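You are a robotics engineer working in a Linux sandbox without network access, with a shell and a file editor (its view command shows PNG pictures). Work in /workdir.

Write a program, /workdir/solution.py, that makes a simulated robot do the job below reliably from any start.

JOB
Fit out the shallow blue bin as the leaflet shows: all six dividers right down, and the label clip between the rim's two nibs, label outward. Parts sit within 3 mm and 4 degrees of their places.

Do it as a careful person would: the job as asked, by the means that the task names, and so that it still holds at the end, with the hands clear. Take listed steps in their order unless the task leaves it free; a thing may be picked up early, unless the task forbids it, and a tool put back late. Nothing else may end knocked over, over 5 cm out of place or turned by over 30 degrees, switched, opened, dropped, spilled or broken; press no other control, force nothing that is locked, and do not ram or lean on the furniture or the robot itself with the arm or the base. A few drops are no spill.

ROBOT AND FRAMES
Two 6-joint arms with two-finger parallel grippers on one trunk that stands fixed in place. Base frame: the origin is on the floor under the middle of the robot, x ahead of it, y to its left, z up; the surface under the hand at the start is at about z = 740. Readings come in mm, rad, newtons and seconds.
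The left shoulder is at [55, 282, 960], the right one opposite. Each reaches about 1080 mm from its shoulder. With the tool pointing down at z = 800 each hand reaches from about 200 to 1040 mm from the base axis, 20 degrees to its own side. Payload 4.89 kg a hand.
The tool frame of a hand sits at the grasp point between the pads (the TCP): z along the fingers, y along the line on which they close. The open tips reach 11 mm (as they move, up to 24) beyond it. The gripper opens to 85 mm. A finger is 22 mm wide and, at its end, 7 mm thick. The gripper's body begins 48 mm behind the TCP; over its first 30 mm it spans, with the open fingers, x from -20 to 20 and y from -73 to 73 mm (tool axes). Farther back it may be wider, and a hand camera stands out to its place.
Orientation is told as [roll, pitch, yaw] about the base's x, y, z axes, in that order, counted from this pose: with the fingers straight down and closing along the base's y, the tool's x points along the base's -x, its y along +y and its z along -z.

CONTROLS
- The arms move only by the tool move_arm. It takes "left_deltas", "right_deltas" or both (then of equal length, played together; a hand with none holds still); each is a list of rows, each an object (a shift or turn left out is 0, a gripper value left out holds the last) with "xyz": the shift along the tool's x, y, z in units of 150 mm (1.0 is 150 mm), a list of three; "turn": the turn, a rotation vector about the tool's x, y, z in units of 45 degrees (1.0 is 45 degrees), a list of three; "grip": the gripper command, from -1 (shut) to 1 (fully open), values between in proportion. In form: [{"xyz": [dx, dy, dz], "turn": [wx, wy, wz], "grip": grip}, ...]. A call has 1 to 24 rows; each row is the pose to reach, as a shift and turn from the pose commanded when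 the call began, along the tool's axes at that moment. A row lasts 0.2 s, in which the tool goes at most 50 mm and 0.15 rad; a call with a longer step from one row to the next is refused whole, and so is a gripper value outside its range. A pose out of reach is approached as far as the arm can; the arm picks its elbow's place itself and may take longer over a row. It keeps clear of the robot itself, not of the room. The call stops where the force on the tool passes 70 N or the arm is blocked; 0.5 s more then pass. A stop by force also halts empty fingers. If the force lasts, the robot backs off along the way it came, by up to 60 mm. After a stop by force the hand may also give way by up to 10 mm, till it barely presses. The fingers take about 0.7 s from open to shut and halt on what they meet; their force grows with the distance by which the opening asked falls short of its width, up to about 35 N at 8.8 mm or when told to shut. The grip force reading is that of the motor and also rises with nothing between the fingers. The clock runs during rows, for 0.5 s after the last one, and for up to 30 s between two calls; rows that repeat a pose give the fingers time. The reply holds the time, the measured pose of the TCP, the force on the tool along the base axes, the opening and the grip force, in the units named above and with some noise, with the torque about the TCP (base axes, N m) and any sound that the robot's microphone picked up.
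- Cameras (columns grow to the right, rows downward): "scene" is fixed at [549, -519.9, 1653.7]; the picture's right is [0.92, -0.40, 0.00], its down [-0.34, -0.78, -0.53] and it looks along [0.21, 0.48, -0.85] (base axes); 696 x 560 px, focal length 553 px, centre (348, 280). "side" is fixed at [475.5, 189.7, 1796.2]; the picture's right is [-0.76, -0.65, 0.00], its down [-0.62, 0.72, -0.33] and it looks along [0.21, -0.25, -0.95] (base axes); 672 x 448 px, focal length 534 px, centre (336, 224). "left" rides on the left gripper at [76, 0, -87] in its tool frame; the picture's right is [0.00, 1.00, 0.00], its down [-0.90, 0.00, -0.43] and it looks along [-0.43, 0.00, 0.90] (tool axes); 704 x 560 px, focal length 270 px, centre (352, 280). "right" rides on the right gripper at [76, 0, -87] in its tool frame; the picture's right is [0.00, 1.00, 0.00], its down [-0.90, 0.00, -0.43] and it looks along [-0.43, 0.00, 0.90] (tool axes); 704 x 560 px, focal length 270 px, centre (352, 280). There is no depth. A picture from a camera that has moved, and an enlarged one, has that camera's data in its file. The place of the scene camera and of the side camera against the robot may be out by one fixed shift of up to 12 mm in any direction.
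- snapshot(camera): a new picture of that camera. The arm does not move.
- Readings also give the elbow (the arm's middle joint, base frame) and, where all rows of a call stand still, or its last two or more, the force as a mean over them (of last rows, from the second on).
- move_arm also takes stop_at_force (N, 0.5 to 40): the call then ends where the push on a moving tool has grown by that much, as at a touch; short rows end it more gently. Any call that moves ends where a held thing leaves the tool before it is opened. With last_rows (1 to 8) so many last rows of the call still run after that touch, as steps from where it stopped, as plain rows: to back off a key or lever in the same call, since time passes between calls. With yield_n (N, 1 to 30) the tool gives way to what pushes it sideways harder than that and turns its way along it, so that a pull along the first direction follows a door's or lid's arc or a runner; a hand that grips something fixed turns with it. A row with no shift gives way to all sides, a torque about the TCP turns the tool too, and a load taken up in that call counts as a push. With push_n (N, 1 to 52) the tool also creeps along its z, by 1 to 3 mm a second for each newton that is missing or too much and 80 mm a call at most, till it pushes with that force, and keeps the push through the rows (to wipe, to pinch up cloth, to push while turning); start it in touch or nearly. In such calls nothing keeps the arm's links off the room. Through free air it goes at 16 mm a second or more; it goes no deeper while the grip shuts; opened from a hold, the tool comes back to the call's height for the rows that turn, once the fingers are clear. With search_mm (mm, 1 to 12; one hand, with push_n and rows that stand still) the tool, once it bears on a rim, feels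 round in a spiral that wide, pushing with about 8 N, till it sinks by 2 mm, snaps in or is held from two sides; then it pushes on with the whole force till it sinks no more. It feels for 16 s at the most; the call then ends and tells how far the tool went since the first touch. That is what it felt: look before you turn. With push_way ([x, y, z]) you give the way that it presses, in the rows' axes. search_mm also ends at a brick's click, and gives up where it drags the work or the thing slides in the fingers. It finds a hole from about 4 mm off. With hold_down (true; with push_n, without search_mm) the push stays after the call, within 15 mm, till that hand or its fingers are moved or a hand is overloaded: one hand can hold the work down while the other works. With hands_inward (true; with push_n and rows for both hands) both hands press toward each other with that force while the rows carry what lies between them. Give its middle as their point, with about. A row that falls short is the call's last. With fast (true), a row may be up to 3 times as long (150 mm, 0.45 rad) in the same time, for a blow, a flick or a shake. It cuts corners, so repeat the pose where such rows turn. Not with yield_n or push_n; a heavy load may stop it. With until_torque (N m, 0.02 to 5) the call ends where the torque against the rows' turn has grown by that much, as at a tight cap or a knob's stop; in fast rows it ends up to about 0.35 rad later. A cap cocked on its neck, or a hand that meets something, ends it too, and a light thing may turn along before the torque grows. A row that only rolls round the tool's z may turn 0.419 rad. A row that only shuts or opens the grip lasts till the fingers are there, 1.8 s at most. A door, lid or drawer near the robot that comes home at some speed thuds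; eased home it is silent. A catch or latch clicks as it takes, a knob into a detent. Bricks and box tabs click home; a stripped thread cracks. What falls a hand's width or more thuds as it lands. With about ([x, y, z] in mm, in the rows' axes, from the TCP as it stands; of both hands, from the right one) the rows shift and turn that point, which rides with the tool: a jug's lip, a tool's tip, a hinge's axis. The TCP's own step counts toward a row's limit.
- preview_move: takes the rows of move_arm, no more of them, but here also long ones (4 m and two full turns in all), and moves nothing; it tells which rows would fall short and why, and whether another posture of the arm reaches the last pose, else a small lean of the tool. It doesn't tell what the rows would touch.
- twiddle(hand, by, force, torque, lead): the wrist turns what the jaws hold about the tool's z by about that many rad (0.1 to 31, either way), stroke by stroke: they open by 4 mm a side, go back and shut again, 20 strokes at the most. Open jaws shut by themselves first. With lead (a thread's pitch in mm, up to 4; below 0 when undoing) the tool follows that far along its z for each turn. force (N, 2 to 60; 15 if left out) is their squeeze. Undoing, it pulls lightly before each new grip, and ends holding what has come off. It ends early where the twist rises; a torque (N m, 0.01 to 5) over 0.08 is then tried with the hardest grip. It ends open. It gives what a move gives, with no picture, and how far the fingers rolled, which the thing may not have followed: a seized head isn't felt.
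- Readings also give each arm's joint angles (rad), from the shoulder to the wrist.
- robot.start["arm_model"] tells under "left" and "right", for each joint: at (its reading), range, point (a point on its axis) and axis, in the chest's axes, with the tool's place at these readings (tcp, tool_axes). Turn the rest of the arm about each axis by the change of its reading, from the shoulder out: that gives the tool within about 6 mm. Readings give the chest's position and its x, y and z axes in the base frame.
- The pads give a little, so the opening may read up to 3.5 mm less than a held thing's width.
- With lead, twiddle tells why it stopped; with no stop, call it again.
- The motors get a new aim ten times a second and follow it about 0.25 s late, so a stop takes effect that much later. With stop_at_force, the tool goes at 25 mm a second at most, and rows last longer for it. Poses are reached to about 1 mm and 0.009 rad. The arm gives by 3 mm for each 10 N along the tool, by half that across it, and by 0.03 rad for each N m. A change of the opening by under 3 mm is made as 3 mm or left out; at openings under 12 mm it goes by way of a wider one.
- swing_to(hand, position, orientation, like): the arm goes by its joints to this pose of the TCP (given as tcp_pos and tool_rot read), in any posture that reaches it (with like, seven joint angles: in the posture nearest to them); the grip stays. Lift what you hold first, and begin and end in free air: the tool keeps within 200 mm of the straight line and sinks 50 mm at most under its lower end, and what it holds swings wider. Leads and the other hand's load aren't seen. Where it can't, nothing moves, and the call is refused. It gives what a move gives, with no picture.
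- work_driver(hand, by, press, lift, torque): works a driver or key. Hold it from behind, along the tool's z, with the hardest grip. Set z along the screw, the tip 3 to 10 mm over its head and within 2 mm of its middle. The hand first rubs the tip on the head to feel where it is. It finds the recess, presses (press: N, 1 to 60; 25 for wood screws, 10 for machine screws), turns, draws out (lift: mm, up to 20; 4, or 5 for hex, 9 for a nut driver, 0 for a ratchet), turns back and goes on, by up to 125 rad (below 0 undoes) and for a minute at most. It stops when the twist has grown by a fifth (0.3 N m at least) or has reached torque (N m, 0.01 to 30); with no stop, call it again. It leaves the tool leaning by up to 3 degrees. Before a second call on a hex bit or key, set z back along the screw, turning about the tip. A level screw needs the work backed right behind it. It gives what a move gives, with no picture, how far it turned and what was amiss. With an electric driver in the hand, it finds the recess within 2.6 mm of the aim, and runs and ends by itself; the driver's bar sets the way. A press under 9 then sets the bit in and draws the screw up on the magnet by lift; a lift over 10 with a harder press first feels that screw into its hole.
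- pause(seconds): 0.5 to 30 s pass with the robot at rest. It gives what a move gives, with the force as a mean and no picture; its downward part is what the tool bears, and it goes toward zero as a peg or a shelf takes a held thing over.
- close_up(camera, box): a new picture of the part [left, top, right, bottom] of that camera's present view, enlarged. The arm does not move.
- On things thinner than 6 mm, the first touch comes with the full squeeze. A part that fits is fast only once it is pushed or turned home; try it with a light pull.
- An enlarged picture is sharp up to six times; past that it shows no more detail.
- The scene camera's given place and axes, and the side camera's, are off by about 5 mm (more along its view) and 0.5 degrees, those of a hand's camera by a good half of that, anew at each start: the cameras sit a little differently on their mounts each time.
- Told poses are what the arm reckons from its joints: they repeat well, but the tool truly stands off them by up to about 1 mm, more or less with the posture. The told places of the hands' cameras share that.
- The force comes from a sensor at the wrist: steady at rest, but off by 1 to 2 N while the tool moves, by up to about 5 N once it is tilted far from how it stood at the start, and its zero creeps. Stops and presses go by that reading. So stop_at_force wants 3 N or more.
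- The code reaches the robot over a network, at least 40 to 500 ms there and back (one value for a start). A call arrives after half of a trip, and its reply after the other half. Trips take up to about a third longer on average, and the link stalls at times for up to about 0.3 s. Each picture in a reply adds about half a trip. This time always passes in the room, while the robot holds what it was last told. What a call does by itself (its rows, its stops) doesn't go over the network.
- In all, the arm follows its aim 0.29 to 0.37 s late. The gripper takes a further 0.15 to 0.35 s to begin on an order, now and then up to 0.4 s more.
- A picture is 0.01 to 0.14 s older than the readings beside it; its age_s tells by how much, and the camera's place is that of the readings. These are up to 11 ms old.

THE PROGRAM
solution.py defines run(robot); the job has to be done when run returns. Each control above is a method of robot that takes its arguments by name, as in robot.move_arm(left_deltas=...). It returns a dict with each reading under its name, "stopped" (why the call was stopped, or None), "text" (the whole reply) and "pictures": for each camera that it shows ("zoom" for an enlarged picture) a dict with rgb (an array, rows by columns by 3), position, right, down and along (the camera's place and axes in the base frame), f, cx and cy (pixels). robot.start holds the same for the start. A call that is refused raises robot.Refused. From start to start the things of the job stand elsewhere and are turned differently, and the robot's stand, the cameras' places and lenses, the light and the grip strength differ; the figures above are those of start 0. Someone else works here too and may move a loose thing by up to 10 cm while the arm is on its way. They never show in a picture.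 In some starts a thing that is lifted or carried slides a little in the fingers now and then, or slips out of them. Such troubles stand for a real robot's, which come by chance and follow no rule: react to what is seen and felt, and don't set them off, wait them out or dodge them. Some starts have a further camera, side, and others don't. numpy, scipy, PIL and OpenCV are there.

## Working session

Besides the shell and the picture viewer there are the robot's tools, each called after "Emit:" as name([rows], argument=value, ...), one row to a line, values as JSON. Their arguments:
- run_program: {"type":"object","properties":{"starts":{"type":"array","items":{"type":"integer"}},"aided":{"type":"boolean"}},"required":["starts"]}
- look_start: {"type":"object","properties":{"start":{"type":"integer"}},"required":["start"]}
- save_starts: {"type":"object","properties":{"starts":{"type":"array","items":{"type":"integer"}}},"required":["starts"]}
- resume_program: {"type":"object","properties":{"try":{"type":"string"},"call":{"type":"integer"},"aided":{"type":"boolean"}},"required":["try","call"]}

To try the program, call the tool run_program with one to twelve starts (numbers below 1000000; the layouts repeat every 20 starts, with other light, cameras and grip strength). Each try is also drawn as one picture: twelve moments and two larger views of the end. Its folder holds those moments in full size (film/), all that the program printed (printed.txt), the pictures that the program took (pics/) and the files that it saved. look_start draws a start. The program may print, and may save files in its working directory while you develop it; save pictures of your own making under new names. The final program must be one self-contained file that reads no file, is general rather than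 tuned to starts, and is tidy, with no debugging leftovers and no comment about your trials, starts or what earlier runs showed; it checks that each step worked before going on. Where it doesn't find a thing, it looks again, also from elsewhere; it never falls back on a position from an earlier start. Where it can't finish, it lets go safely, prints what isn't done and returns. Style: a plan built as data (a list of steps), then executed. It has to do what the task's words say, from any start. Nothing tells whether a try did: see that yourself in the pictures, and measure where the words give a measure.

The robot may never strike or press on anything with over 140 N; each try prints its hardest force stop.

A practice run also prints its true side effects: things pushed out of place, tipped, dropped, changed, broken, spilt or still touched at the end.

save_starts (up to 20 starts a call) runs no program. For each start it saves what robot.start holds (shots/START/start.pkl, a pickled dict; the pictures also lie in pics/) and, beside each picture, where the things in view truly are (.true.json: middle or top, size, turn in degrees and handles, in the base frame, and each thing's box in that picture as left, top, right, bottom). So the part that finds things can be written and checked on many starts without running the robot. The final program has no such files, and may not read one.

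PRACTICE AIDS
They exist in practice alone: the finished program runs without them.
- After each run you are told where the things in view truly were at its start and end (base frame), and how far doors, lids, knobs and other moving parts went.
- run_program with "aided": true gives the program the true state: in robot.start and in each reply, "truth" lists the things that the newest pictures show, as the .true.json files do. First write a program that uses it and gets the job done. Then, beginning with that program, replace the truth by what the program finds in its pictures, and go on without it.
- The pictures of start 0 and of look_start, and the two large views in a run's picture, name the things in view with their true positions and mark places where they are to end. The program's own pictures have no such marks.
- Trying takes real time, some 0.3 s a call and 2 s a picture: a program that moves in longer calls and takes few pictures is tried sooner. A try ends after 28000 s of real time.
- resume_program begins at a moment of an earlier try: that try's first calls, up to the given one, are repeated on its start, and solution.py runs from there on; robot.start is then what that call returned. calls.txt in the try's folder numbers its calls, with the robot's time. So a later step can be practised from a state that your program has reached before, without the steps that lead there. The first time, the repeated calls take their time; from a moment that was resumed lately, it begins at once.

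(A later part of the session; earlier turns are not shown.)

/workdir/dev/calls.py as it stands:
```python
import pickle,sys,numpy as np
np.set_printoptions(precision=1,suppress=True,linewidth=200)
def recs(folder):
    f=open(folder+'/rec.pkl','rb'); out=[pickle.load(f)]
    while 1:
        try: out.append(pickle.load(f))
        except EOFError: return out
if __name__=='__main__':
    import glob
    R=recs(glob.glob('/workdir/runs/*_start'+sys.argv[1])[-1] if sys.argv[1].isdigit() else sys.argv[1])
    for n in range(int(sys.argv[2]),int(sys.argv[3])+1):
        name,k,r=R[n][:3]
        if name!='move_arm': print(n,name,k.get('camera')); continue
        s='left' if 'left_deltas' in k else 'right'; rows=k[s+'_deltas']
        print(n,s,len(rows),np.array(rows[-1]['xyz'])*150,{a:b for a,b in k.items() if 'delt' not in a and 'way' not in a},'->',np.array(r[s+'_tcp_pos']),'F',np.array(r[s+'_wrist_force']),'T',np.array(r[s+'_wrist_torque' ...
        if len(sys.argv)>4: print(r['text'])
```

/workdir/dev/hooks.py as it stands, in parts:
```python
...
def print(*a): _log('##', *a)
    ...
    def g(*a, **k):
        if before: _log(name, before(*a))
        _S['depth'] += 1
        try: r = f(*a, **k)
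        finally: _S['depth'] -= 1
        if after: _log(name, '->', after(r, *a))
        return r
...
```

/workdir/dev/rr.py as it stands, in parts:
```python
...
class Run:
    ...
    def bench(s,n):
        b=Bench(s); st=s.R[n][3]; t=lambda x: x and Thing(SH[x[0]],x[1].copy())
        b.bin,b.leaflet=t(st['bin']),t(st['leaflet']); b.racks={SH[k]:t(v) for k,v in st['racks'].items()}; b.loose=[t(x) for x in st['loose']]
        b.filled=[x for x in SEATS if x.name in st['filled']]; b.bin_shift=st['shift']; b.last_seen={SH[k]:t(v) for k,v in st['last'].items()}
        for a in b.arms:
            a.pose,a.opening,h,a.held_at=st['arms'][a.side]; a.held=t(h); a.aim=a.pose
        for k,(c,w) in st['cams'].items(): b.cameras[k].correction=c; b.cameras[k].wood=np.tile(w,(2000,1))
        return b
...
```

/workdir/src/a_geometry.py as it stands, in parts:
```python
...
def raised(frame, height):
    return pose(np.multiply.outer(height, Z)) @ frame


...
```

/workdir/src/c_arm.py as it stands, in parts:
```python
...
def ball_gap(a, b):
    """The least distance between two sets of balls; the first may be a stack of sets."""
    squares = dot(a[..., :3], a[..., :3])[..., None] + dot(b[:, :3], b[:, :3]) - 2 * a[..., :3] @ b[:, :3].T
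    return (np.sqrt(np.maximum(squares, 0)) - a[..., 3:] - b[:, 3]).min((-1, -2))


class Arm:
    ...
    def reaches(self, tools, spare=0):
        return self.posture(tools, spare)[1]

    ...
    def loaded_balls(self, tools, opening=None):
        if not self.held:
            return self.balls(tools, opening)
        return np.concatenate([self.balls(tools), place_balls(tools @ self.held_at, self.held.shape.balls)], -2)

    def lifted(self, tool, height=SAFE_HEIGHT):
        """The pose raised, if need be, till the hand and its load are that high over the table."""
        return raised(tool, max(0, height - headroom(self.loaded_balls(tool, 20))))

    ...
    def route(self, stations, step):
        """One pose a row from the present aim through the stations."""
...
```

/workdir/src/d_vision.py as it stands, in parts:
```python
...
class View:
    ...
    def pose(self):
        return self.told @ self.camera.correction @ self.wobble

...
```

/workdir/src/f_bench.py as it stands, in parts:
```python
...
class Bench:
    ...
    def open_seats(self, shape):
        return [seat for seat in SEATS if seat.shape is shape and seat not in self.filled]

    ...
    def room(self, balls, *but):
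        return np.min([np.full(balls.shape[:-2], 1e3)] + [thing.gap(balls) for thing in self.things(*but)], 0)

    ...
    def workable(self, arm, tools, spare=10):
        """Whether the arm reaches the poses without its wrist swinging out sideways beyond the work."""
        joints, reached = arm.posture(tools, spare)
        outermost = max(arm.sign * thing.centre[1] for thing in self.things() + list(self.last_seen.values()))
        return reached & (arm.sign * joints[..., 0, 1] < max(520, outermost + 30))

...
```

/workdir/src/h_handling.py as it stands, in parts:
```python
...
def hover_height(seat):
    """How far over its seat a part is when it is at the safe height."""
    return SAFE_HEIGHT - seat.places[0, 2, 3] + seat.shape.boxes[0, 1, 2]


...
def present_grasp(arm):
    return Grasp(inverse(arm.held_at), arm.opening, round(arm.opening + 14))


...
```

View /workdir/runs/013_start101/film.png

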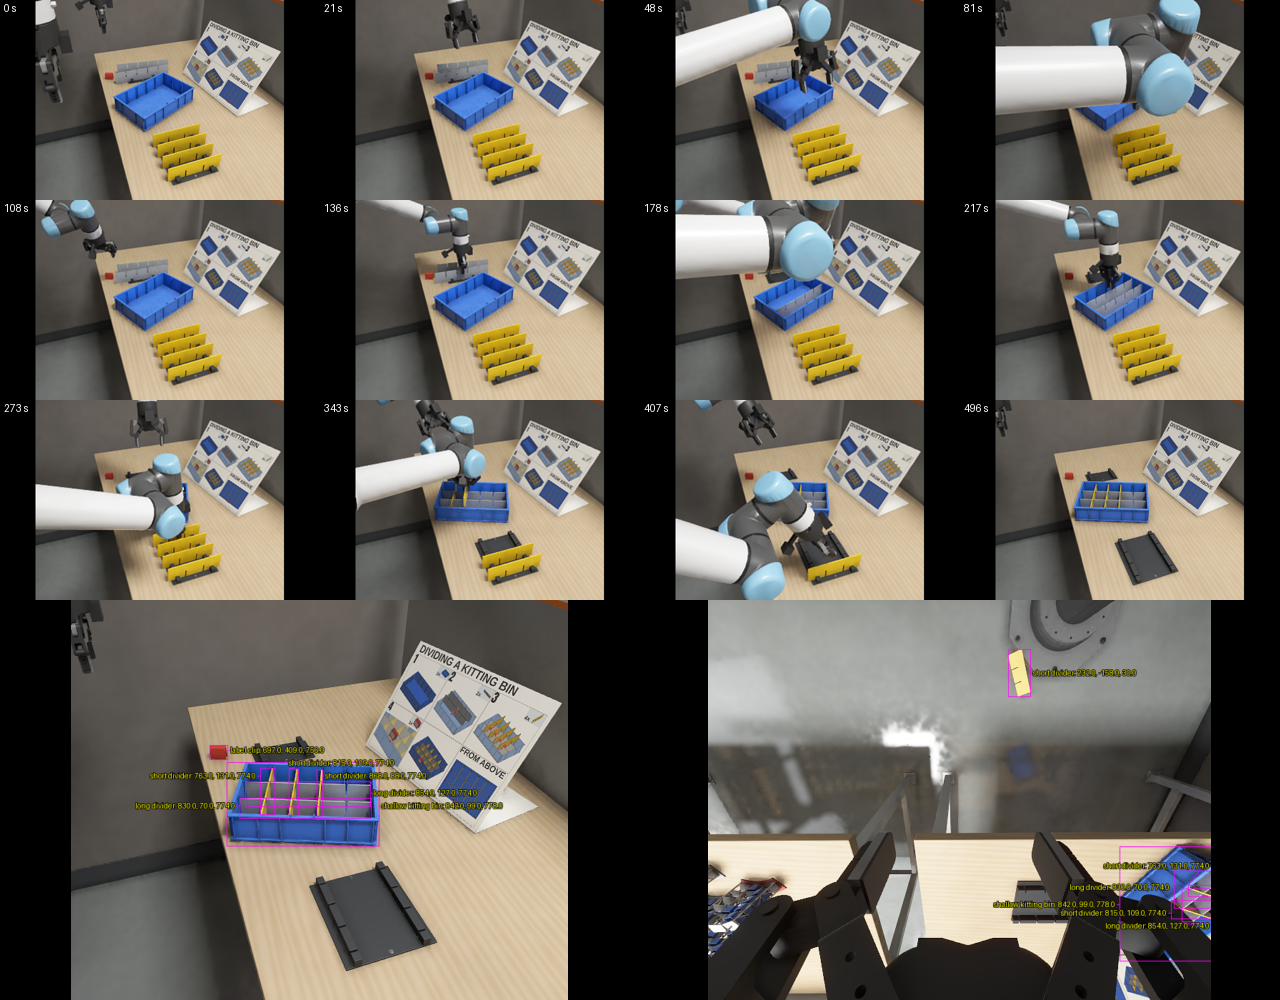

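```bash
cd /workdir/dev && cat > v5.py <<'E'
from rr import *
for name,n in ((101,188),(103,196)):
    r=Run(name); b=r.bench(n); arm=b.arms[1]; partner=arm.partner.loaded_balls(arm.partner.pose)
    print(name,'right',arm.pose[:3,3],arm.pose[:3,2],'left',arm.partner.pose[:3,3],arm.partner.pose[:3,2], arm.partner.held)
    for height in (102,300):
        path=arm.route([arm.lifted(arm.aim,height),arm.lifted(arm.home,height),arm.home],15)
        balls=arm.loaded_balls(np.concatenate([[arm.aim],path]),85)
        print(ball_gap(balls,partner).round()[:22],arm.reaches(path,-4).all(), b.room(balls).min().round())
for name,n in ((57,168),(101,175),(102,149),(102,189)):
    r=Run(name); b=r.bench(n+1); arm=b.holder; seat=b.open_seats(arm.held.shape)[0]; g=present_grasp(arm)
    for place in seat.places:
        tools = raised(b.bin.pose @ place @ g.tool, np.array([0, 4, 12, hover_height(seat)]))
        print(name,n,g.tool[:3,3],g.tool[:3,2],b.workable(arm,tools,0),b.workable(arm,tools,10),b.room(arm.balls(tools,g.width+12)))
E
python v5.py
```

```text
101 right [ 832.6 -157.9  956.7] [-0.2  0.4 -0.9] left [ 802.2 -106.3 1012.2] [ 0.2 -0.4 -0.9] Thing(shape=Shape(name='short divider', colour=16, boxes=array([[[-91. ,  -1.5, -30. ],
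        [ 91. ,   1.5,  30. ]]]), edges=array([[[ 91. ,  -1.5, -22.5],
        [  0. ,   0. ,   1. ],
        [ -0. ,  -1. ,  -0. ],
        [  1. ,   0. ,   0. ]],

       [[ 91. ,  -1.5,  -7.5],
        [  0. ,   0. ,   1. ],
        [ -0. ,  -1. ,  -0. ],
        [  1. ,   0. ,   0. ]],

       [[ 91. ,  -1.5,   7.5],
        [  0. ,   0. ,   1. ],
        [ -0. ,  -1. ,  -0. ],
        [  1. ,   0. ,   0. ]],

       [[ 91. ,  -1.5,  22.5],
        [  0. ,   0. ,   1. ],
        [ -0. ,  -1. ,  -0. ],
        [  1. ,   0. ,   0. ]],

       [[ 84. ,  -1.5,  30. ],
        [ -1. ,   0. ,   0. ],
        [ -0. ,  -1. ,  -0. ],
        [  0. ,  -0. ,   1. ]],

       [[ 70. ,  -1.5,  30. ],
        [ -1. ,   0. ,   0. ],
        [ -0. ,  -1. ,  -0. ],
        [  0. ,  -0. ,   1. ]],

       [[ 56. ,  -1.5,  30. ],
        [ -1. ,   0. ,   0. ],
        [ -0. ,  -1. ,  -0. ],
        [  0. ,  -0. ,   1. ]],

       [[ 42. ,  -1.5,  30. ],
        [ -1. ,   0. ,   0. ],
        [ -0. ,  -1. ,  -0. ],
        [  0. ,  -0. ,   1. ]],

       [[ 28. ,  -1.5,  30. ],
        [ -1. ,   0. ,   0. ],
        [ -0. ,  -1. ,  -0. ],
        [  0. ,  -0. ,   1. ]],

       [[ 14. ,  -1.5,  30. ],
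        [ -1. ,   0. ,   0. ],
        [ -0. ,  -1. ,  -0. ],
        [  0. ,  -0. ,   1. ]],

       [[  0. ,  -1.5,  30. ],
        [ -1. ,   0. ,   0. ],
        [ -0. ,  -1. ,  -0. ],
        [  0. ,  -0. ,   1. ]],

       [[-14. ,  -1.5,  30. ],
        [ -1. ,   0. ,   0. ],
        [ -0. ,  -1. ,  -0. ],
        [  0. ,  -0. ,   1. ]],

       [[-28. ,  -1.5,  30. ],
        [ -1. ,   0. ,   0. ],
        [ -0. ,  -1. ,  -0. ],
        [  0. ,  -0. ,   1. ]],

       [[-42. ,  -1.5,  30. ],
        [ -1. ,   0. ,   0. ],
        [ -0. ,  -1. ,  -0. ],
        [  0. ,  -0. ,   1. ]],

       [[-56. ,  -1.5,  30. ],
        [ -1. ,   0. ,   0. ],
        [ -0. ,  -1. ,  -0. ],
        [  0. ,  -0. ,   1. ]],

       [[-70. ,  -1.5,  30. ],
        [ -1. ,   0. ,   0. ],
        [ -0. ,  -1. ,  -0. ],
        [  0. ,  -0. ,   1. ]],

       [[-84. ,  -1.5,  30. ],
        [ -1. ,   0. ,   0. ],
        [ -0. ,  -1. ,  -0. ],
        [  0. ,  -0. ,   1. ]],

       [[-91. ,  -1.5,  22.5],
        [  0. ,   0. ,  -1. ],
        [ -0. ,  -1. ,  -0. ],
        [ -1. ,   0. ,   0. ]],

       [[-91. ,  -1.5,   7.5],
        [  0. ,   0. ,  -1. ],
        [ -0. ,  -1. ,  -0. ],
        [ -1. ,   0. ,   0. ]],

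       [[-91. ,  -1.5,  -7.5],
        [  0. ,   0. ,  -1. ],
        [ -0. ,  -1. ,  -0. ],
        [ -1. ,   0. ,   0. ]],

       [[-91. ,  -1.5, -22.5],
        [  0. ,   0. ,  -1. ],
        [ -0. ,  -1. ,  -0. ],
        [ -1. ,   0. ,   0. ]],

       [[-83.7,  -1.5, -30. ],
        [  1. ,   0. ,   0. ],
        [ -0. ,  -1. ,  -0. ],
        [  0. ,   0. ,  -1. ]],

       [[-69.1,  -1.5, -30. ],
        [  1. ,   0. ,   0. ],
        [ -0. ,  -1. ,  -0. ],
        [  0. ,   0. ,  -1. ]],

       [[-54.5,  -1.5, -30. ],
        [  1. ,   0. ,   0. ],
        [ -0. ,  -1. ,  -0. ],
        [  0. ,   0. ,  -1. ]],

       [[-39.9,  -1.5, -30. ],
        [  1. ,   0. ,   0. ],
        [ -0. ,  -1. ,  -0. ],
        [  0. ,   0. ,  -1. ]],

       [[-32.6,  -1.5, -22.5],
        [  0. ,   0. ,   1. ],
        [ -0. ,  -1. ,  -0. ],
        [  1. ,   0. ,   0. ]],

       [[-32.6,  -1.5,  -7.5],
        [  0. ,   0. ,   1. ],
        [ -0. ,  -1. ,  -0. ],
        [  1. ,   0. ,   0. ]],

       [[-28.8,  -1.5,  -7.5],
        [  0. ,   0. ,  -1. ],
        [ -0. ,  -1. ,  -0. ],
        [ -1. ,   0. ,   0. ]],

       [[-28.8,  -1.5, -22.5],
        [  0. ,   0. ,  -1. ],
        [ -0. ,  -1. ,  -0. ],
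        [ -1. ,   0. ,   0. ]],

       [[-21.6,  -1.5, -30. ],
        [  1. ,   0. ,   0. ],
        [ -0. ,  -1. ,  -0. ],
        [  0. ,   0. ,  -1. ]],

       [[ -7.2,  -1.5, -30. ],
        [  1. ,   0. ,   0. ],
        [ -0. ,  -1. ,  -0. ],
        [  0. ,   0. ,  -1. ]],

       [[  7.2,  -1.5, -30. ],
        [  1. ,   0. ,   0. ],
        [ -0. ,  -1. ,  -0. ],
        [  0. ,   0. ,  -1. ]],

       [[ 21.6,  -1.5, -30. ],
        [  1. ,   0. ,   0. ],
        [ -0. ,  -1. ,  -0. ],
        [  0. ,   0. ,  -1. ]],

       [[ 28.8,  -1.5, -22.5],
        [  0. ,   0. ,   1. ],
        [ -0. ,  -1. ,  -0. ],
        [  1. ,   0. ,   0. ]],

       [[ 28.8,  -1.5,  -7.5],
        [  0. ,   0. ,   1. ],
        [ -0. ,  -1. ,  -0. ],
        [  1. ,   0. ,   0. ]],

       [[ 32.6,  -1.5,  -7.5],
        [  0. ,   0. ,  -1. ],
        [ -0. ,  -1. ,  -0. ],
        [ -1. ,   0. ,   0. ]],

       [[ 32.6,  -1.5, -22.5],
        [  0. ,   0. ,  -1. ],
        [ -0. ,  -1. ,  -0. ],
        [ -1. ,   0. ,   0. ]],

       [[ 39.9,  -1.5, -30. ],
        [  1. ,   0. ,   0. ],
        [ -0. ,  -1. ,  -0. ],
        [  0. ,   0. ,  -1. ]],

       [[ 54.5,  -1.5, -30. ],
        [  1. ,   0. ,   0. ],
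        [ -0. ,  -1. ,  -0. ],
        [  0. ,   0. ,  -1. ]],

       [[ 69.1,  -1.5, -30. ],
        [  1. ,   0. ,   0. ],
        [ -0. ,  -1. ,  -0. ],
        [  0. ,   0. ,  -1. ]],

       [[ 83.7,  -1.5, -30. ],
        [  1. ,   0. ,   0. ],
        [ -0. ,  -1. ,  -0. ],
        [  0. ,   0. ,  -1. ]],

       [[ 91. ,   1.5, -22.5],
        [  0. ,   0. ,   1. ],
        [  0. ,   1. ,   0. ],
        [  1. ,  -0. ,  -0. ]],

       [[ 91. ,   1.5,  -7.5],
        [  0. ,   0. ,   1. ],
        [  0. ,   1. ,   0. ],
        [  1. ,  -0. ,  -0. ]],

       [[ 91. ,   1.5,   7.5],
        [  0. ,   0. ,   1. ],
        [  0. ,   1. ,   0. ],
        [  1. ,  -0. ,  -0. ]],

       [[ 91. ,   1.5,  22.5],
        [  0. ,   0. ,   1. ],
        [  0. ,   1. ,   0. ],
        [  1. ,  -0. ,  -0. ]],

       [[ 84. ,   1.5,  30. ],
        [ -1. ,   0. ,   0. ],
        [  0. ,   1. ,   0. ],
        [ -0. ,  -0. ,   1. ]],

       [[ 70. ,   1.5,  30. ],
        [ -1. ,   0. ,   0. ],
        [  0. ,   1. ,   0. ],
        [ -0. ,  -0. ,   1. ]],

       [[ 56. ,   1.5,  30. ],
        [ -1. ,   0. ,   0. ],
        [  0. ,   1. ,   0. ],
        [ -0. ,  -0. ,   1. ]],

       [[ 42. ,   1.5,  30. ],
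        [ -1. ,   0. ,   0. ],
        [  0. ,   1. ,   0. ],
        [ -0. ,  -0. ,   1. ]],

       [[ 28. ,   1.5,  30. ],
        [ -1. ,   0. ,   0. ],
        [  0. ,   1. ,   0. ],
        [ -0. ,  -0. ,   1. ]],

       [[ 14. ,   1.5,  30. ],
        [ -1. ,   0. ,   0. ],
        [  0. ,   1. ,   0. ],
        [ -0. ,  -0. ,   1. ]],

       [[  0. ,   1.5,  30. ],
        [ -1. ,   0. ,   0. ],
        [  0. ,   1. ,   0. ],
        [ -0. ,  -0. ,   1. ]],

       [[-14. ,   1.5,  30. ],
        [ -1. ,   0. ,   0. ],
        [  0. ,   1. ,   0. ],
        [ -0. ,  -0. ,   1. ]],

       [[-28. ,   1.5,  30. ],
        [ -1. ,   0. ,   0. ],
        [  0. ,   1. ,   0. ],
        [ -0. ,  -0. ,   1. ]],

       [[-42. ,   1.5,  30. ],
        [ -1. ,   0. ,   0. ],
        [  0. ,   1. ,   0. ],
        [ -0. ,  -0. ,   1. ]],

       [[-56. ,   1.5,  30. ],
        [ -1. ,   0. ,   0. ],
        [  0. ,   1. ,   0. ],
        [ -0. ,  -0. ,   1. ]],

       [[-70. ,   1.5,  30. ],
        [ -1. ,   0. ,   0. ],
        [  0. ,   1. ,   0. ],
        [ -0. ,  -0. ,   1. ]],

       [[-84. ,   1.5,  30. ],
        [ -1. ,   0. ,   0. ],
        [  0. ,   1. ,   0. ],
        [ -0. ,  -0. ,   1. ]],

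       [[-91. ,   1.5,  22.5],
        [  0. ,   0. ,  -1. ],
        [  0. ,   1. ,   0. ],
        [ -1. ,   0. ,  -0. ]],

       [[-91. ,   1.5,   7.5],
        [  0. ,   0. ,  -1. ],
        [  0. ,   1. ,   0. ],
        [ -1. ,   0. ,  -0. ]],

       [[-91. ,   1.5,  -7.5],
        [  0. ,   0. ,  -1. ],
        [  0. ,   1. ,   0. ],
        [ -1. ,   0. ,  -0. ]],

       [[-91. ,   1.5, -22.5],
        [  0. ,   0. ,  -1. ],
        [  0. ,   1. ,   0. ],
        [ -1. ,   0. ,  -0. ]],

       [[-83.7,   1.5, -30. ],
        [  1. ,   0. ,   0. ],
        [  0. ,   1. ,   0. ],
        [ -0. ,  -0. ,  -1. ]],

       [[-69.1,   1.5, -30. ],
        [  1. ,   0. ,   0. ],
        [  0. ,   1. ,   0. ],
        [ -0. ,  -0. ,  -1. ]],

       [[-54.5,   1.5, -30. ],
        [  1. ,   0. ,   0. ],
        [  0. ,   1. ,   0. ],
        [ -0. ,  -0. ,  -1. ]],

       [[-39.9,   1.5, -30. ],
        [  1. ,   0. ,   0. ],
        [  0. ,   1. ,   0. ],
        [ -0. ,  -0. ,  -1. ]],

       [[-32.6,   1.5, -22.5],
        [  0. ,   0. ,   1. ],
        [  0. ,   1. ,   0. ],
        [  1. ,  -0. ,  -0. ]],

       [[-32.6,   1.5,  -7.5],
        [  0. ,   0. ,   1. ],
        [  0. ,   1. ,   0. ],
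        [  1. ,  -0. ,  -0. ]],

       [[-28.8,   1.5,  -7.5],
        [  0. ,   0. ,  -1. ],
        [  0. ,   1. ,   0. ],
        [ -1. ,   0. ,  -0. ]],

       [[-28.8,   1.5, -22.5],
        [  0. ,   0. ,  -1. ],
        [  0. ,   1. ,   0. ],
        [ -1. ,   0. ,  -0. ]],

       [[-21.6,   1.5, -30. ],
        [  1. ,   0. ,   0. ],
        [  0. ,   1. ,   0. ],
        [ -0. ,  -0. ,  -1. ]],

       [[ -7.2,   1.5, -30. ],
        [  1. ,   0. ,   0. ],
        [  0. ,   1. ,   0. ],
        [ -0. ,  -0. ,  -1. ]],

       [[  7.2,   1.5, -30. ],
        [  1. ,   0. ,   0. ],
        [  0. ,   1. ,   0. ],
        [ -0. ,  -0. ,  -1. ]],

       [[ 21.6,   1.5, -30. ],
        [  1. ,   0. ,   0. ],
        [  0. ,   1. ,   0. ],
        [ -0. ,  -0. ,  -1. ]],

       [[ 28.8,   1.5, -22.5],
        [  0. ,   0. ,   1. ],
        [  0. ,   1. ,   0. ],
        [  1. ,  -0. ,  -0. ]],

       [[ 28.8,   1.5,  -7.5],
        [  0. ,   0. ,   1. ],
        [  0. ,   1. ,   0. ],
        [  1. ,  -0. ,  -0. ]],

       [[ 32.6,   1.5,  -7.5],
        [  0. ,   0. ,  -1. ],
        [  0. ,   1. ,   0. ],
        [ -1. ,   0. ,  -0. ]],

       [[ 32.6,   1.5, -22.5],
        [  0. ,   0. ,  -1. ],
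        [  0. ,   1. ,   0. ],
        [ -1. ,   0. ,  -0. ]],

       [[ 39.9,   1.5, -30. ],
        [  1. ,   0. ,   0. ],
        [  0. ,   1. ,   0. ],
        [ -0. ,  -0. ,  -1. ]],

       [[ 54.5,   1.5, -30. ],
        [  1. ,   0. ,   0. ],
        [  0. ,   1. ,   0. ],
        [ -0. ,  -0. ,  -1. ]],

       [[ 69.1,   1.5, -30. ],
        [  1. ,   0. ,   0. ],
        [  0. ,   1. ,   0. ],
        [ -0. ,  -0. ,  -1. ]],

       [[ 83.7,   1.5, -30. ],
        [  1. ,   0. ,   0. ],
        [  0. ,   1. ,   0. ],
        [ -0. ,  -0. ,  -1. ]]]), skin=array([[-81. ,   0. , -25. ],
       [-81. ,   0. ,   0. ],
       [-81. ,   0. ,  25. ],
       [-48.6,   0. , -25. ],
       [-48.6,   0. ,   0. ],
       [-48.6,   0. ,  25. ],
       [-16.2,   0. , -25. ],
       [-16.2,   0. ,   0. ],
       [-16.2,   0. ,  25. ],
       [ 16.2,   0. , -25. ],
       [ 16.2,   0. ,   0. ],
       [ 16.2,   0. ,  25. ],
       [ 48.6,   0. , -25. ],
       [ 48.6,   0. ,   0. ],
       [ 48.6,   0. ,  25. ],
       [ 81. ,   0. , -25. ],
       [ 81. ,   0. ,   0. ],
       [ 81. ,   0. ,  25. ]]), lookalikes=array([[[   1. ,    0. ,    0. ,    0. ],
        [   0. ,    1. ,    0. ,    0. ],
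        [   0. ,    0. ,    1. ,    0. ],
        [   0. ,    0. ,    0. ,    1. ]],

       [[   1. ,    0. ,    0. ,    0. ],
        [   0. ,   -1. ,   -0. ,    0. ],
        [   0. ,    0. ,   -1. ,    0. ],
        [   0. ,    0. ,    0. ,    1. ]],

       [[   1. ,    0. ,    0. ,  -61.4],
        [   0. ,    1. ,    0. ,    0. ],
        [   0. ,    0. ,    1. ,    0. ],
        [   0. ,    0. ,    0. ,    1. ]],

       [[   1. ,    0. ,    0. ,  -61.4],
        [   0. ,   -1. ,   -0. ,    0. ],
        [   0. ,    0. ,   -1. ,    0. ],
        [   0. ,    0. ,    0. ,    1. ]],

       [[   1. ,    0. ,    0. ,   61.4],
        [   0. ,    1. ,    0. ,    0. ],
        [   0. ,    0. ,    1. ,    0. ],
        [   0. ,    0. ,    0. ,    1. ]],

       [[   1. ,    0. ,    0. ,   61.4],
        [   0. ,   -1. ,   -0. ,    0. ],
        [   0. ,    0. ,   -1. ,    0. ],
        [   0. ,    0. ,    0. ,    1. ]],

       [[   1. ,    0. ,    0. , -122.8],
        [   0. ,    1. ,    0. ,    0. ],
        [   0. ,    0. ,    1. ,    0. ],
        [   0. ,    0. ,    0. ,    1. ]],

       [[   1. ,    0. ,    0. , -122.8],
        [   0. ,   -1. ,   -0. ,    0. ],
        [   0. ,    0. ,   -1. ,    0. ],
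        [   0. ,    0. ,    0. ,    1. ]],

       [[   1. ,    0. ,    0. ,  122.8],
        [   0. ,    1. ,    0. ,    0. ],
        [   0. ,    0. ,    1. ,    0. ],
        [   0. ,    0. ,    0. ,    1. ]],

       [[   1. ,    0. ,    0. ,  122.8],
        [   0. ,   -1. ,   -0. ,    0. ],
        [   0. ,    0. ,   -1. ,    0. ],
        [   0. ,    0. ,    0. ,    1. ]]]), sides=None, bare=False, printed=False), pose=array([[  -0.2,   -0.9,    0.4,  822.4],
       [   0.4,   -0.5,   -0.8, -140.6],
       [   0.9,   -0. ,    0.5,  939.1],
       [   0. ,    0. ,    0. ,    1. ]]))
[ 19.  19.  20.  11.  -2.   4.  18.  28.  39.  53.  66.  74.  83.  93. 103. 113. 123. 135. 147. 159. 171. 184.] True 168.0
[ 19.  13.   9.   8.  11.  16.  24.  33.  43.  45.  43.  41.  44.  51.  53.  57.  64.  72.  80.  89.  97. 106.] False 168.0
103 right [ 761.2 -325.2  915.8] [-0.5  0.5 -0.7] left [ 713.7 -277.4  967.3] [ 0.5 -0.5 -0.7] Thing(shape=Shape(name='short divider', colour=16, boxes=array([[[-91. ,  -1.5, -30. ],
        [ 91. ,   1.5,  30. ]]]), edges=array([[[ 91. ,  -1.5, -22.5],
        [  0. ,   0. ,   1. ],
        [ -0. ,  -1. ,  -0. ],
        [  1. ,   0. ,   0. ]],

       [[ 91. ,  -1.5,  -7.5],
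        [  0. ,   0. ,   1. ],
        [ -0. ,  -1. ,  -0. ],
        [  1. ,   0. ,   0. ]],

       [[ 91. ,  -1.5,   7.5],
        [  0. ,   0. ,   1. ],
        [ -0. ,  -1. ,  -0. ],
        [  1. ,   0. ,   0. ]],

       [[ 91. ,  -1.5,  22.5],
        [  0. ,   0. ,   1. ],
        [ -0. ,  -1. ,  -0. ],
        [  1. ,   0. ,   0. ]],

       [[ 84. ,  -1.5,  30. ],
        [ -1. ,   0. ,   0. ],
        [ -0. ,  -1. ,  -0. ],
        [  0. ,  -0. ,   1. ]],

       [[ 70. ,  -1.5,  30. ],
        [ -1. ,   0. ,   0. ],
        [ -0. ,  -1. ,  -0. ],
        [  0. ,  -0. ,   1. ]],

       [[ 56. ,  -1.5,  30. ],
        [ -1. ,   0. ,   0. ],
        [ -0. ,  -1. ,  -0. ],
        [  0. ,  -0. ,   1. ]],

       [[ 42. ,  -1.5,  30. ],
        [ -1. ,   0. ,   0. ],
        [ -0. ,  -1. ,  -0. ],
        [  0. ,  -0. ,   1. ]],

       [[ 28. ,  -1.5,  30. ],
        [ -1. ,   0. ,   0. ],
        [ -0. ,  -1. ,  -0. ],
        [  0. ,  -0. ,   1. ]],

       [[ 14. ,  -1.5,  30. ],
        [ -1. ,   0. ,   0. ],
        [ -0. ,  -1. ,  -0. ],
        [  0. ,  -0. ,   1. ]],

       [[  0. ,  -1.5,  30. ],
        [ -1. ,   0. ,   0. ],
        [ -0. ,  -1. ,  -0. ],
        [  0. ,  -0. ,   1. ]],

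       [[-14. ,  -1.5,  30. ],
        [ -1. ,   0. ,   0. ],
        [ -0. ,  -1. ,  -0. ],
        [  0. ,  -0. ,   1. ]],

       [[-28. ,  -1.5,  30. ],
        [ -1. ,   0. ,   0. ],
        [ -0. ,  -1. ,  -0. ],
        [  0. ,  -0. ,   1. ]],

       [[-42. ,  -1.5,  30. ],
        [ -1. ,   0. ,   0. ],
        [ -0. ,  -1. ,  -0. ],
        [  0. ,  -0. ,   1. ]],

       [[-56. ,  -1.5,  30. ],
        [ -1. ,   0. ,   0. ],
        [ -0. ,  -1. ,  -0. ],
        [  0. ,  -0. ,   1. ]],

       [[-70. ,  -1.5,  30. ],
        [ -1. ,   0. ,   0. ],
        [ -0. ,  -1. ,  -0. ],
        [  0. ,  -0. ,   1. ]],

       [[-84. ,  -1.5,  30. ],
        [ -1. ,   0. ,   0. ],
        [ -0. ,  -1. ,  -0. ],
        [  0. ,  -0. ,   1. ]],

       [[-91. ,  -1.5,  22.5],
        [  0. ,   0. ,  -1. ],
        [ -0. ,  -1. ,  -0. ],
        [ -1. ,   0. ,   0. ]],

       [[-91. ,  -1.5,   7.5],
        [  0. ,   0. ,  -1. ],
        [ -0. ,  -1. ,  -0. ],
        [ -1. ,   0. ,   0. ]],

       [[-91. ,  -1.5,  -7.5],
        [  0. ,   0. ,  -1. ],
        [ -0. ,  -1. ,  -0. ],
        [ -1. ,   0. ,   0. ]],

       [[-91. ,  -1.5, -22.5],
        [  0. ,   0. ,  -1. ],
        [ -0. ,  -1. ,  -0. ],
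        [ -1. ,   0. ,   0. ]],

       [[-83.7,  -1.5, -30. ],
        [  1. ,   0. ,   0. ],
        [ -0. ,  -1. ,  -0. ],
        [  0. ,   0. ,  -1. ]],

       [[-69.1,  -1.5, -30. ],
        [  1. ,   0. ,   0. ],
        [ -0. ,  -1. ,  -0. ],
        [  0. ,   0. ,  -1. ]],

       [[-54.5,  -1.5, -30. ],
        [  1. ,   0. ,   0. ],
        [ -0. ,  -1. ,  -0. ],
        [  0. ,   0. ,  -1. ]],

       [[-39.9,  -1.5, -30. ],
        [  1. ,   0. ,   0. ],
        [ -0. ,  -1. ,  -0. ],
        [  0. ,   0. ,  -1. ]],

       [[-32.6,  -1.5, -22.5],
        [  0. ,   0. ,   1. ],
        [ -0. ,  -1. ,  -0. ],
        [  1. ,   0. ,   0. ]],

       [[-32.6,  -1.5,  -7.5],
        [  0. ,   0. ,   1. ],
        [ -0. ,  -1. ,  -0. ],
        [  1. ,   0. ,   0. ]],

       [[-28.8,  -1.5,  -7.5],
        [  0. ,   0. ,  -1. ],
        [ -0. ,  -1. ,  -0. ],
        [ -1. ,   0. ,   0. ]],

       [[-28.8,  -1.5, -22.5],
        [  0. ,   0. ,  -1. ],
        [ -0. ,  -1. ,  -0. ],
        [ -1. ,   0. ,   0. ]],

       [[-21.6,  -1.5, -30. ],
        [  1. ,   0. ,   0. ],
        [ -0. ,  -1. ,  -0. ],
        [  0. ,   0. ,  -1. ]],

       [[ -7.2,  -1.5, -30. ],
        [  1. ,   0. ,   0. ],
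        [ -0. ,  -1. ,  -0. ],
        [  0. ,   0. ,  -1. ]],

       [[  7.2,  -1.5, -30. ],
        [  1. ,   0. ,   0. ],
        [ -0. ,  -1. ,  -0. ],
        [  0. ,   0. ,  -1. ]],

       [[ 21.6,  -1.5, -30. ],
        [  1. ,   0. ,   0. ],
        [ -0. ,  -1. ,  -0. ],
        [  0. ,   0. ,  -1. ]],

       [[ 28.8,  -1.5, -22.5],
        [  0. ,   0. ,   1. ],
        [ -0. ,  -1. ,  -0. ],
        [  1. ,   0. ,   0. ]],

       [[ 28.8,  -1.5,  -7.5],
        [  0. ,   0. ,   1. ],
        [ -0. ,  -1. ,  -0. ],
        [  1. ,   0. ,   0. ]],

       [[ 32.6,  -1.5,  -7.5],
        [  0. ,   0. ,  -1. ],
        [ -0. ,  -1. ,  -0. ],
        [ -1. ,   0. ,   0. ]],

       [[ 32.6,  -1.5, -22.5],
        [  0. ,   0. ,  -1. ],
        [ -0. ,  -1. ,  -0. ],
        [ -1. ,   0. ,   0. ]],

       [[ 39.9,  -1.5, -30. ],
        [  1. ,   0. ,   0. ],
        [ -0. ,  -1. ,  -0. ],
        [  0. ,   0. ,  -1. ]],

       [[ 54.5,  -1.5, -30. ],
        [  1. ,   0. ,   0. ],
        [ -0. ,  -1. ,  -0. ],
        [  0. ,   0. ,  -1. ]],

       [[ 69.1,  -1.5, -30. ],
        [  1. ,   0. ,   0. ],
        [ -0. ,  -1. ,  -0. ],
        [  0. ,   0. ,  -1. ]],

       [[ 83.7,  -1.5, -30. ],
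        [  1. ,   0. ,   0. ],
        [ -0. ,  -1. ,  -0. ],
        [  0. ,   0. ,  -1. ]],

       [[ 91. ,   1.5, -22.5],
        [  0. ,   0. ,   1. ],
        [  0. ,   1. ,   0. ],
        [  1. ,  -0. ,  -0. ]],

       [[ 91. ,   1.5,  -7.5],
        [  0. ,   0. ,   1. ],
        [  0. ,   1. ,   0. ],
        [  1. ,  -0. ,  -0. ]],

       [[ 91. ,   1.5,   7.5],
        [  0. ,   0. ,   1. ],
        [  0. ,   1. ,   0. ],
        [  1. ,  -0. ,  -0. ]],

       [[ 91. ,   1.5,  22.5],
        [  0. ,   0. ,   1. ],
        [  0. ,   1. ,   0. ],
        [  1. ,  -0. ,  -0. ]],

       [[ 84. ,   1.5,  30. ],
        [ -1. ,   0. ,   0. ],
        [  0. ,   1. ,   0. ],
        [ -0. ,  -0. ,   1. ]],

       [[ 70. ,   1.5,  30. ],
        [ -1. ,   0. ,   0. ],
        [  0. ,   1. ,   0. ],
        [ -0. ,  -0. ,   1. ]],

       [[ 56. ,   1.5,  30. ],
        [ -1. ,   0. ,   0. ],
        [  0. ,   1. ,   0. ],
        [ -0. ,  -0. ,   1. ]],

       [[ 42. ,   1.5,  30. ],
        [ -1. ,   0. ,   0. ],
        [  0. ,   1. ,   0. ],
        [ -0. ,  -0. ,   1. ]],

       [[ 28. ,   1.5,  30. ],
        [ -1. ,   0. ,   0. ],
        [  0. ,   1. ,   0. ],
        [ -0. ,  -0. ,   1. ]],

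       [[ 14. ,   1.5,  30. ],
        [ -1. ,   0. ,   0. ],
        [  0. ,   1. ,   0. ],
        [ -0. ,  -0. ,   1. ]],

       [[  0. ,   1.5,  30. ],
        [ -1. ,   0. ,   0. ],
        [  0. ,   1. ,   0. ],
        [ -0. ,  -0. ,   1. ]],

       [[-14. ,   1.5,  30. ],
        [ -1. ,   0. ,   0. ],
        [  0. ,   1. ,   0. ],
        [ -0. ,  -0. ,   1. ]],

       [[-28. ,   1.5,  30. ],
        [ -1. ,   0. ,   0. ],
        [  0. ,   1. ,   0. ],
        [ -0. ,  -0. ,   1. ]],

       [[-42. ,   1.5,  30. ],
        [ -1. ,   0. ,   0. ],
        [  0. ,   1. ,   0. ],
        [ -0. ,  -0. ,   1. ]],

       [[-56. ,   1.5,  30. ],
        [ -1. ,   0. ,   0. ],
        [  0. ,   1. ,   0. ],
        [ -0. ,  -0. ,   1. ]],

       [[-70. ,   1.5,  30. ],
        [ -1. ,   0. ,   0. ],
        [  0. ,   1. ,   0. ],
        [ -0. ,  -0. ,   1. ]],

       [[-84. ,   1.5,  30. ],
        [ -1. ,   0. ,   0. ],
        [  0. ,   1. ,   0. ],
        [ -0. ,  -0. ,   1. ]],

       [[-91. ,   1.5,  22.5],
        [  0. ,   0. ,  -1. ],
        [  0. ,   1. ,   0. ],
        [ -1. ,   0. ,  -0. ]],

       [[-91. ,   1.5,   7.5],
        [  0. ,   0. ,  -1. ],
        [  0. ,   1. ,   0. ],
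        [ -1. ,   0. ,  -0. ]],

       [[-91. ,   1.5,  -7.5],
        [  0. ,   0. ,  -1. ],
        [  0. ,   1. ,   0. ],
        [ -1. ,   0. ,  -0. ]],

       [[-91. ,   1.5, -22.5],
        [  0. ,   0. ,  -1. ],
        [  0. ,   1. ,   0. ],
        [ -1. ,   0. ,  -0. ]],

       [[-83.7,   1.5, -30. ],
        [  1. ,   0. ,   0. ],
        [  0. ,   1. ,   0. ],
        [ -0. ,  -0. ,  -1. ]],

       [[-69.1,   1.5, -30. ],
        [  1. ,   0. ,   0. ],
        [  0. ,   1. ,   0. ],
        [ -0. ,  -0. ,  -1. ]],

       [[-54.5,   1.5, -30. ],
        [  1. ,   0. ,   0. ],
        [  0. ,   1. ,   0. ],
        [ -0. ,  -0. ,  -1. ]],

       [[-39.9,   1.5, -30. ],
        [  1. ,   0. ,   0. ],
        [  0. ,   1. ,   0. ],
        [ -0. ,  -0. ,  -1. ]],

       [[-32.6,   1.5, -22.5],
        [  0. ,   0. ,   1. ],
        [  0. ,   1. ,   0. ],
        [  1. ,  -0. ,  -0. ]],

       [[-32.6,   1.5,  -7.5],
        [  0. ,   0. ,   1. ],
        [  0. ,   1. ,   0. ],
        [  1. ,  -0. ,  -0. ]],

       [[-28.8,   1.5,  -7.5],
        [  0. ,   0. ,  -1. ],
        [  0. ,   1. ,   0. ],
        [ -1. ,   0. ,  -0. ]],

       [[-28.8,   1.5, -22.5],
        [  0. ,   0. ,  -1. ],
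        [  0. ,   1. ,   0. ],
        [ -1. ,   0. ,  -0. ]],

       [[-21.6,   1.5, -30. ],
        [  1. ,   0. ,   0. ],
        [  0. ,   1. ,   0. ],
        [ -0. ,  -0. ,  -1. ]],

       [[ -7.2,   1.5, -30. ],
        [  1. ,   0. ,   0. ],
        [  0. ,   1. ,   0. ],
        [ -0. ,  -0. ,  -1. ]],

       [[  7.2,   1.5, -30. ],
        [  1. ,   0. ,   0. ],
        [  0. ,   1. ,   0. ],
        [ -0. ,  -0. ,  -1. ]],

       [[ 21.6,   1.5, -30. ],
        [  1. ,   0. ,   0. ],
        [  0. ,   1. ,   0. ],
        [ -0. ,  -0. ,  -1. ]],

       [[ 28.8,   1.5, -22.5],
        [  0. ,   0. ,   1. ],
        [  0. ,   1. ,   0. ],
        [  1. ,  -0. ,  -0. ]],

       [[ 28.8,   1.5,  -7.5],
        [  0. ,   0. ,   1. ],
        [  0. ,   1. ,   0. ],
        [  1. ,  -0. ,  -0. ]],

       [[ 32.6,   1.5,  -7.5],
        [  0. ,   0. ,  -1. ],
        [  0. ,   1. ,   0. ],
        [ -1. ,   0. ,  -0. ]],

       [[ 32.6,   1.5, -22.5],
        [  0. ,   0. ,  -1. ],
        [  0. ,   1. ,   0. ],
        [ -1. ,   0. ,  -0. ]],

       [[ 39.9,   1.5, -30. ],
        [  1. ,   0. ,   0. ],
        [  0. ,   1. ,   0. ],
        [ -0. ,  -0. ,  -1. ]],

       [[ 54.5,   1.5, -30. ],
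        [  1. ,   0. ,   0. ],
        [  0. ,   1. ,   0. ],
        [ -0. ,  -0. ,  -1. ]],

       [[ 69.1,   1.5, -30. ],
        [  1. ,   0. ,   0. ],
        [  0. ,   1. ,   0. ],
        [ -0. ,  -0. ,  -1. ]],

       [[ 83.7,   1.5, -30. ],
        [  1. ,   0. ,   0. ],
        [  0. ,   1. ,   0. ],
        [ -0. ,  -0. ,  -1. ]]]), skin=array([[-81. ,   0. , -25. ],
       [-81. ,   0. ,   0. ],
       [-81. ,   0. ,  25. ],
       [-48.6,   0. , -25. ],
       [-48.6,   0. ,   0. ],
       [-48.6,   0. ,  25. ],
       [-16.2,   0. , -25. ],
       [-16.2,   0. ,   0. ],
       [-16.2,   0. ,  25. ],
       [ 16.2,   0. , -25. ],
       [ 16.2,   0. ,   0. ],
       [ 16.2,   0. ,  25. ],
       [ 48.6,   0. , -25. ],
       [ 48.6,   0. ,   0. ],
       [ 48.6,   0. ,  25. ],
       [ 81. ,   0. , -25. ],
       [ 81. ,   0. ,   0. ],
       [ 81. ,   0. ,  25. ]]), lookalikes=array([[[   1. ,    0. ,    0. ,    0. ],
        [   0. ,    1. ,    0. ,    0. ],
        [   0. ,    0. ,    1. ,    0. ],
        [   0. ,    0. ,    0. ,    1. ]],

       [[   1. ,    0. ,    0. ,    0. ],
        [   0. ,   -1. ,   -0. ,    0. ],
        [   0. ,    0. ,   -1. ,    0. ],
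        [   0. ,    0. ,    0. ,    1. ]],

       [[   1. ,    0. ,    0. ,  -61.4],
        [   0. ,    1. ,    0. ,    0. ],
        [   0. ,    0. ,    1. ,    0. ],
        [   0. ,    0. ,    0. ,    1. ]],

       [[   1. ,    0. ,    0. ,  -61.4],
        [   0. ,   -1. ,   -0. ,    0. ],
        [   0. ,    0. ,   -1. ,    0. ],
        [   0. ,    0. ,    0. ,    1. ]],

       [[   1. ,    0. ,    0. ,   61.4],
        [   0. ,    1. ,    0. ,    0. ],
        [   0. ,    0. ,    1. ,    0. ],
        [   0. ,    0. ,    0. ,    1. ]],

       [[   1. ,    0. ,    0. ,   61.4],
        [   0. ,   -1. ,   -0. ,    0. ],
        [   0. ,    0. ,   -1. ,    0. ],
        [   0. ,    0. ,    0. ,    1. ]],

       [[   1. ,    0. ,    0. , -122.8],
        [   0. ,    1. ,    0. ,    0. ],
        [   0. ,    0. ,    1. ,    0. ],
        [   0. ,    0. ,    0. ,    1. ]],

       [[   1. ,    0. ,    0. , -122.8],
        [   0. ,   -1. ,   -0. ,    0. ],
        [   0. ,    0. ,   -1. ,    0. ],
        [   0. ,    0. ,    0. ,    1. ]],

       [[   1. ,    0. ,    0. ,  122.8],
        [   0. ,    1. ,    0. ,    0. ],
        [   0. ,    0. ,    1. ,    0. ],
        [   0. ,    0. ,    0. ,    1. ]],

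       [[   1. ,    0. ,    0. ,  122.8],
        [   0. ,   -1. ,   -0. ,    0. ],
        [   0. ,    0. ,   -1. ,    0. ],
        [   0. ,    0. ,    0. ,    1. ]]]), sides=None, bare=False, printed=False), pose=array([[  -0.5,    0.5,    0.7,  755.6],
       [   0.5,   -0.5,    0.7, -319.3],
       [   0.7,    0.7,    0. ,  908.9],
       [   0. ,    0. ,    0. ,    1. ]]))
[ 13.  13.   1.  -1.  -2.  -3.  -3.  -3.   5.  17.  27.  36.  47.  47.  50.  57.  64.  73.  84.  96. 109. 123.] True 139.0
[13. 18. 25. 34. 44. 54. 57. 58. 60. 61. 63. 51. 40. 32. 26. 23. 26. 34. 43. 54. 61. 66.] True 139.0
57 168 [-6.4  0.3 18.5] [ 0.3 -0.  -0.9] [ True  True  True  True] [ True  True  True  True] [ 0.1  3.2 10.5 64.8]
57 168 [-6.4  0.3 18.5] [ 0.3 -0.  -0.9] [False False False False] [False False False False] [ 0.1  3.2 10.5 64.8]
101 175 [ 6.6 -0.4 25.2] [-0.5  0.  -0.8] [ True  True  True  True] [ True  True  True  True] [ 0.7  4.6 12.1 73.1]
101 175 [ 6.6 -0.4 25.2] [-0.5  0.  -0.8] [False False False False] [False False False False] [ 0.7  4.6 12.1 73.1]
102 149 [ 4.9  0.5 20.3] [-0.4 -0.  -0.9] [ True  True  True  True] [ True  True  True  True] [ 0.9  4.  11.3 67.5]
102 149 [ 4.9  0.5 20.3] [-0.4 -0.  -0.9] [False False False False] [False False False False] [ 0.9  4.  11.3 67.5]
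102 189 [ 7.3  0.3 25.5] [-0.5 -0.  -0.8] [ True  True  True  True] [ True  True  True  True] [ 0.8  4.7 11.6 73.2]
102 189 [ 7.3  0.3 25.5] [-0.5 -0.  -0.8] [False False False False] [False False False False] [ 0.8  4.7 11.6 73.2]
```

```bash
cd /workdir && echo "Thing.__repr__=lambda t:t.shape.name+' '+desc(t); Shape.__repr__=lambda s:s.name; Grasp.__repr__=lambda g:f'G({g.tool[:3,3].round(1)} z{g.tool[:3,2].round(2)} w{g.width:.0f} c{g.cost:.2f})'; Seat.__repr__=lambda s:s.name" >> dev/rr.py; grep -h -A4 "grasp_thing (\(long\|short\)\[.* 74[0-9]\.[0-9 ]*\] " runs/01[02]_*/log.txt runs/00[89]_*/log.txt 2>/dev/null | sed 's/  */ /g' | grep -v "hand_over\|choose" | cut -c1-150 | head -24
```

```text
(no output)
```

```bash
cd /workdir && for f in runs/*/log.txt; do sed 's/  */ /g' $f | grep -H --label=$f -A3 -E "grasp_thing \((long|short)[a-z ]*\[ ?[0-9.-]+ [0-9.-]+ 74[0-9]" | grep -v "hand_over\|choose" | cut -c6-190; done | head -24
```

```text
013_start106/log.txt: 72 grasp_thing (long[928.2 286.3 743. ] y-161.8 t87.5, left, G([127.8 -17.9 0. ] z[-0.0, 1.0, 0.0] w60 o72 c2.33))
013_start106/log.txt- 76 > left [807. 246.4 757.4] F [-0.8 0. 0.3] the force on the tool change
013_start106/log.txt- 78 > left [808.1 246.2 766.4] F [ 0.5 -2. 4.7] the force on the tool passed
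013_start106/log.txt- 80 ## fit long divider 2: the long divider did not come between the fingers

013_start106/log.txt: 94 grasp_thing (long[929.3 285.2 743.1] y-160.9 t87.4, left, G([127.8 -17.9 0. ] z[-0.0, 1.0, 0.0] w60 o72 c2.33))
013_start106/log.txt- 98 > left [808.3 243.8 757.6] F [-1.2 -0.6 0.9] the force on the tool change
013_start106/log.txt-102 ## fit long divider 2: the long divider did not come between the fingers
013_start106/log.txt-102 find_parts (long divider)
```

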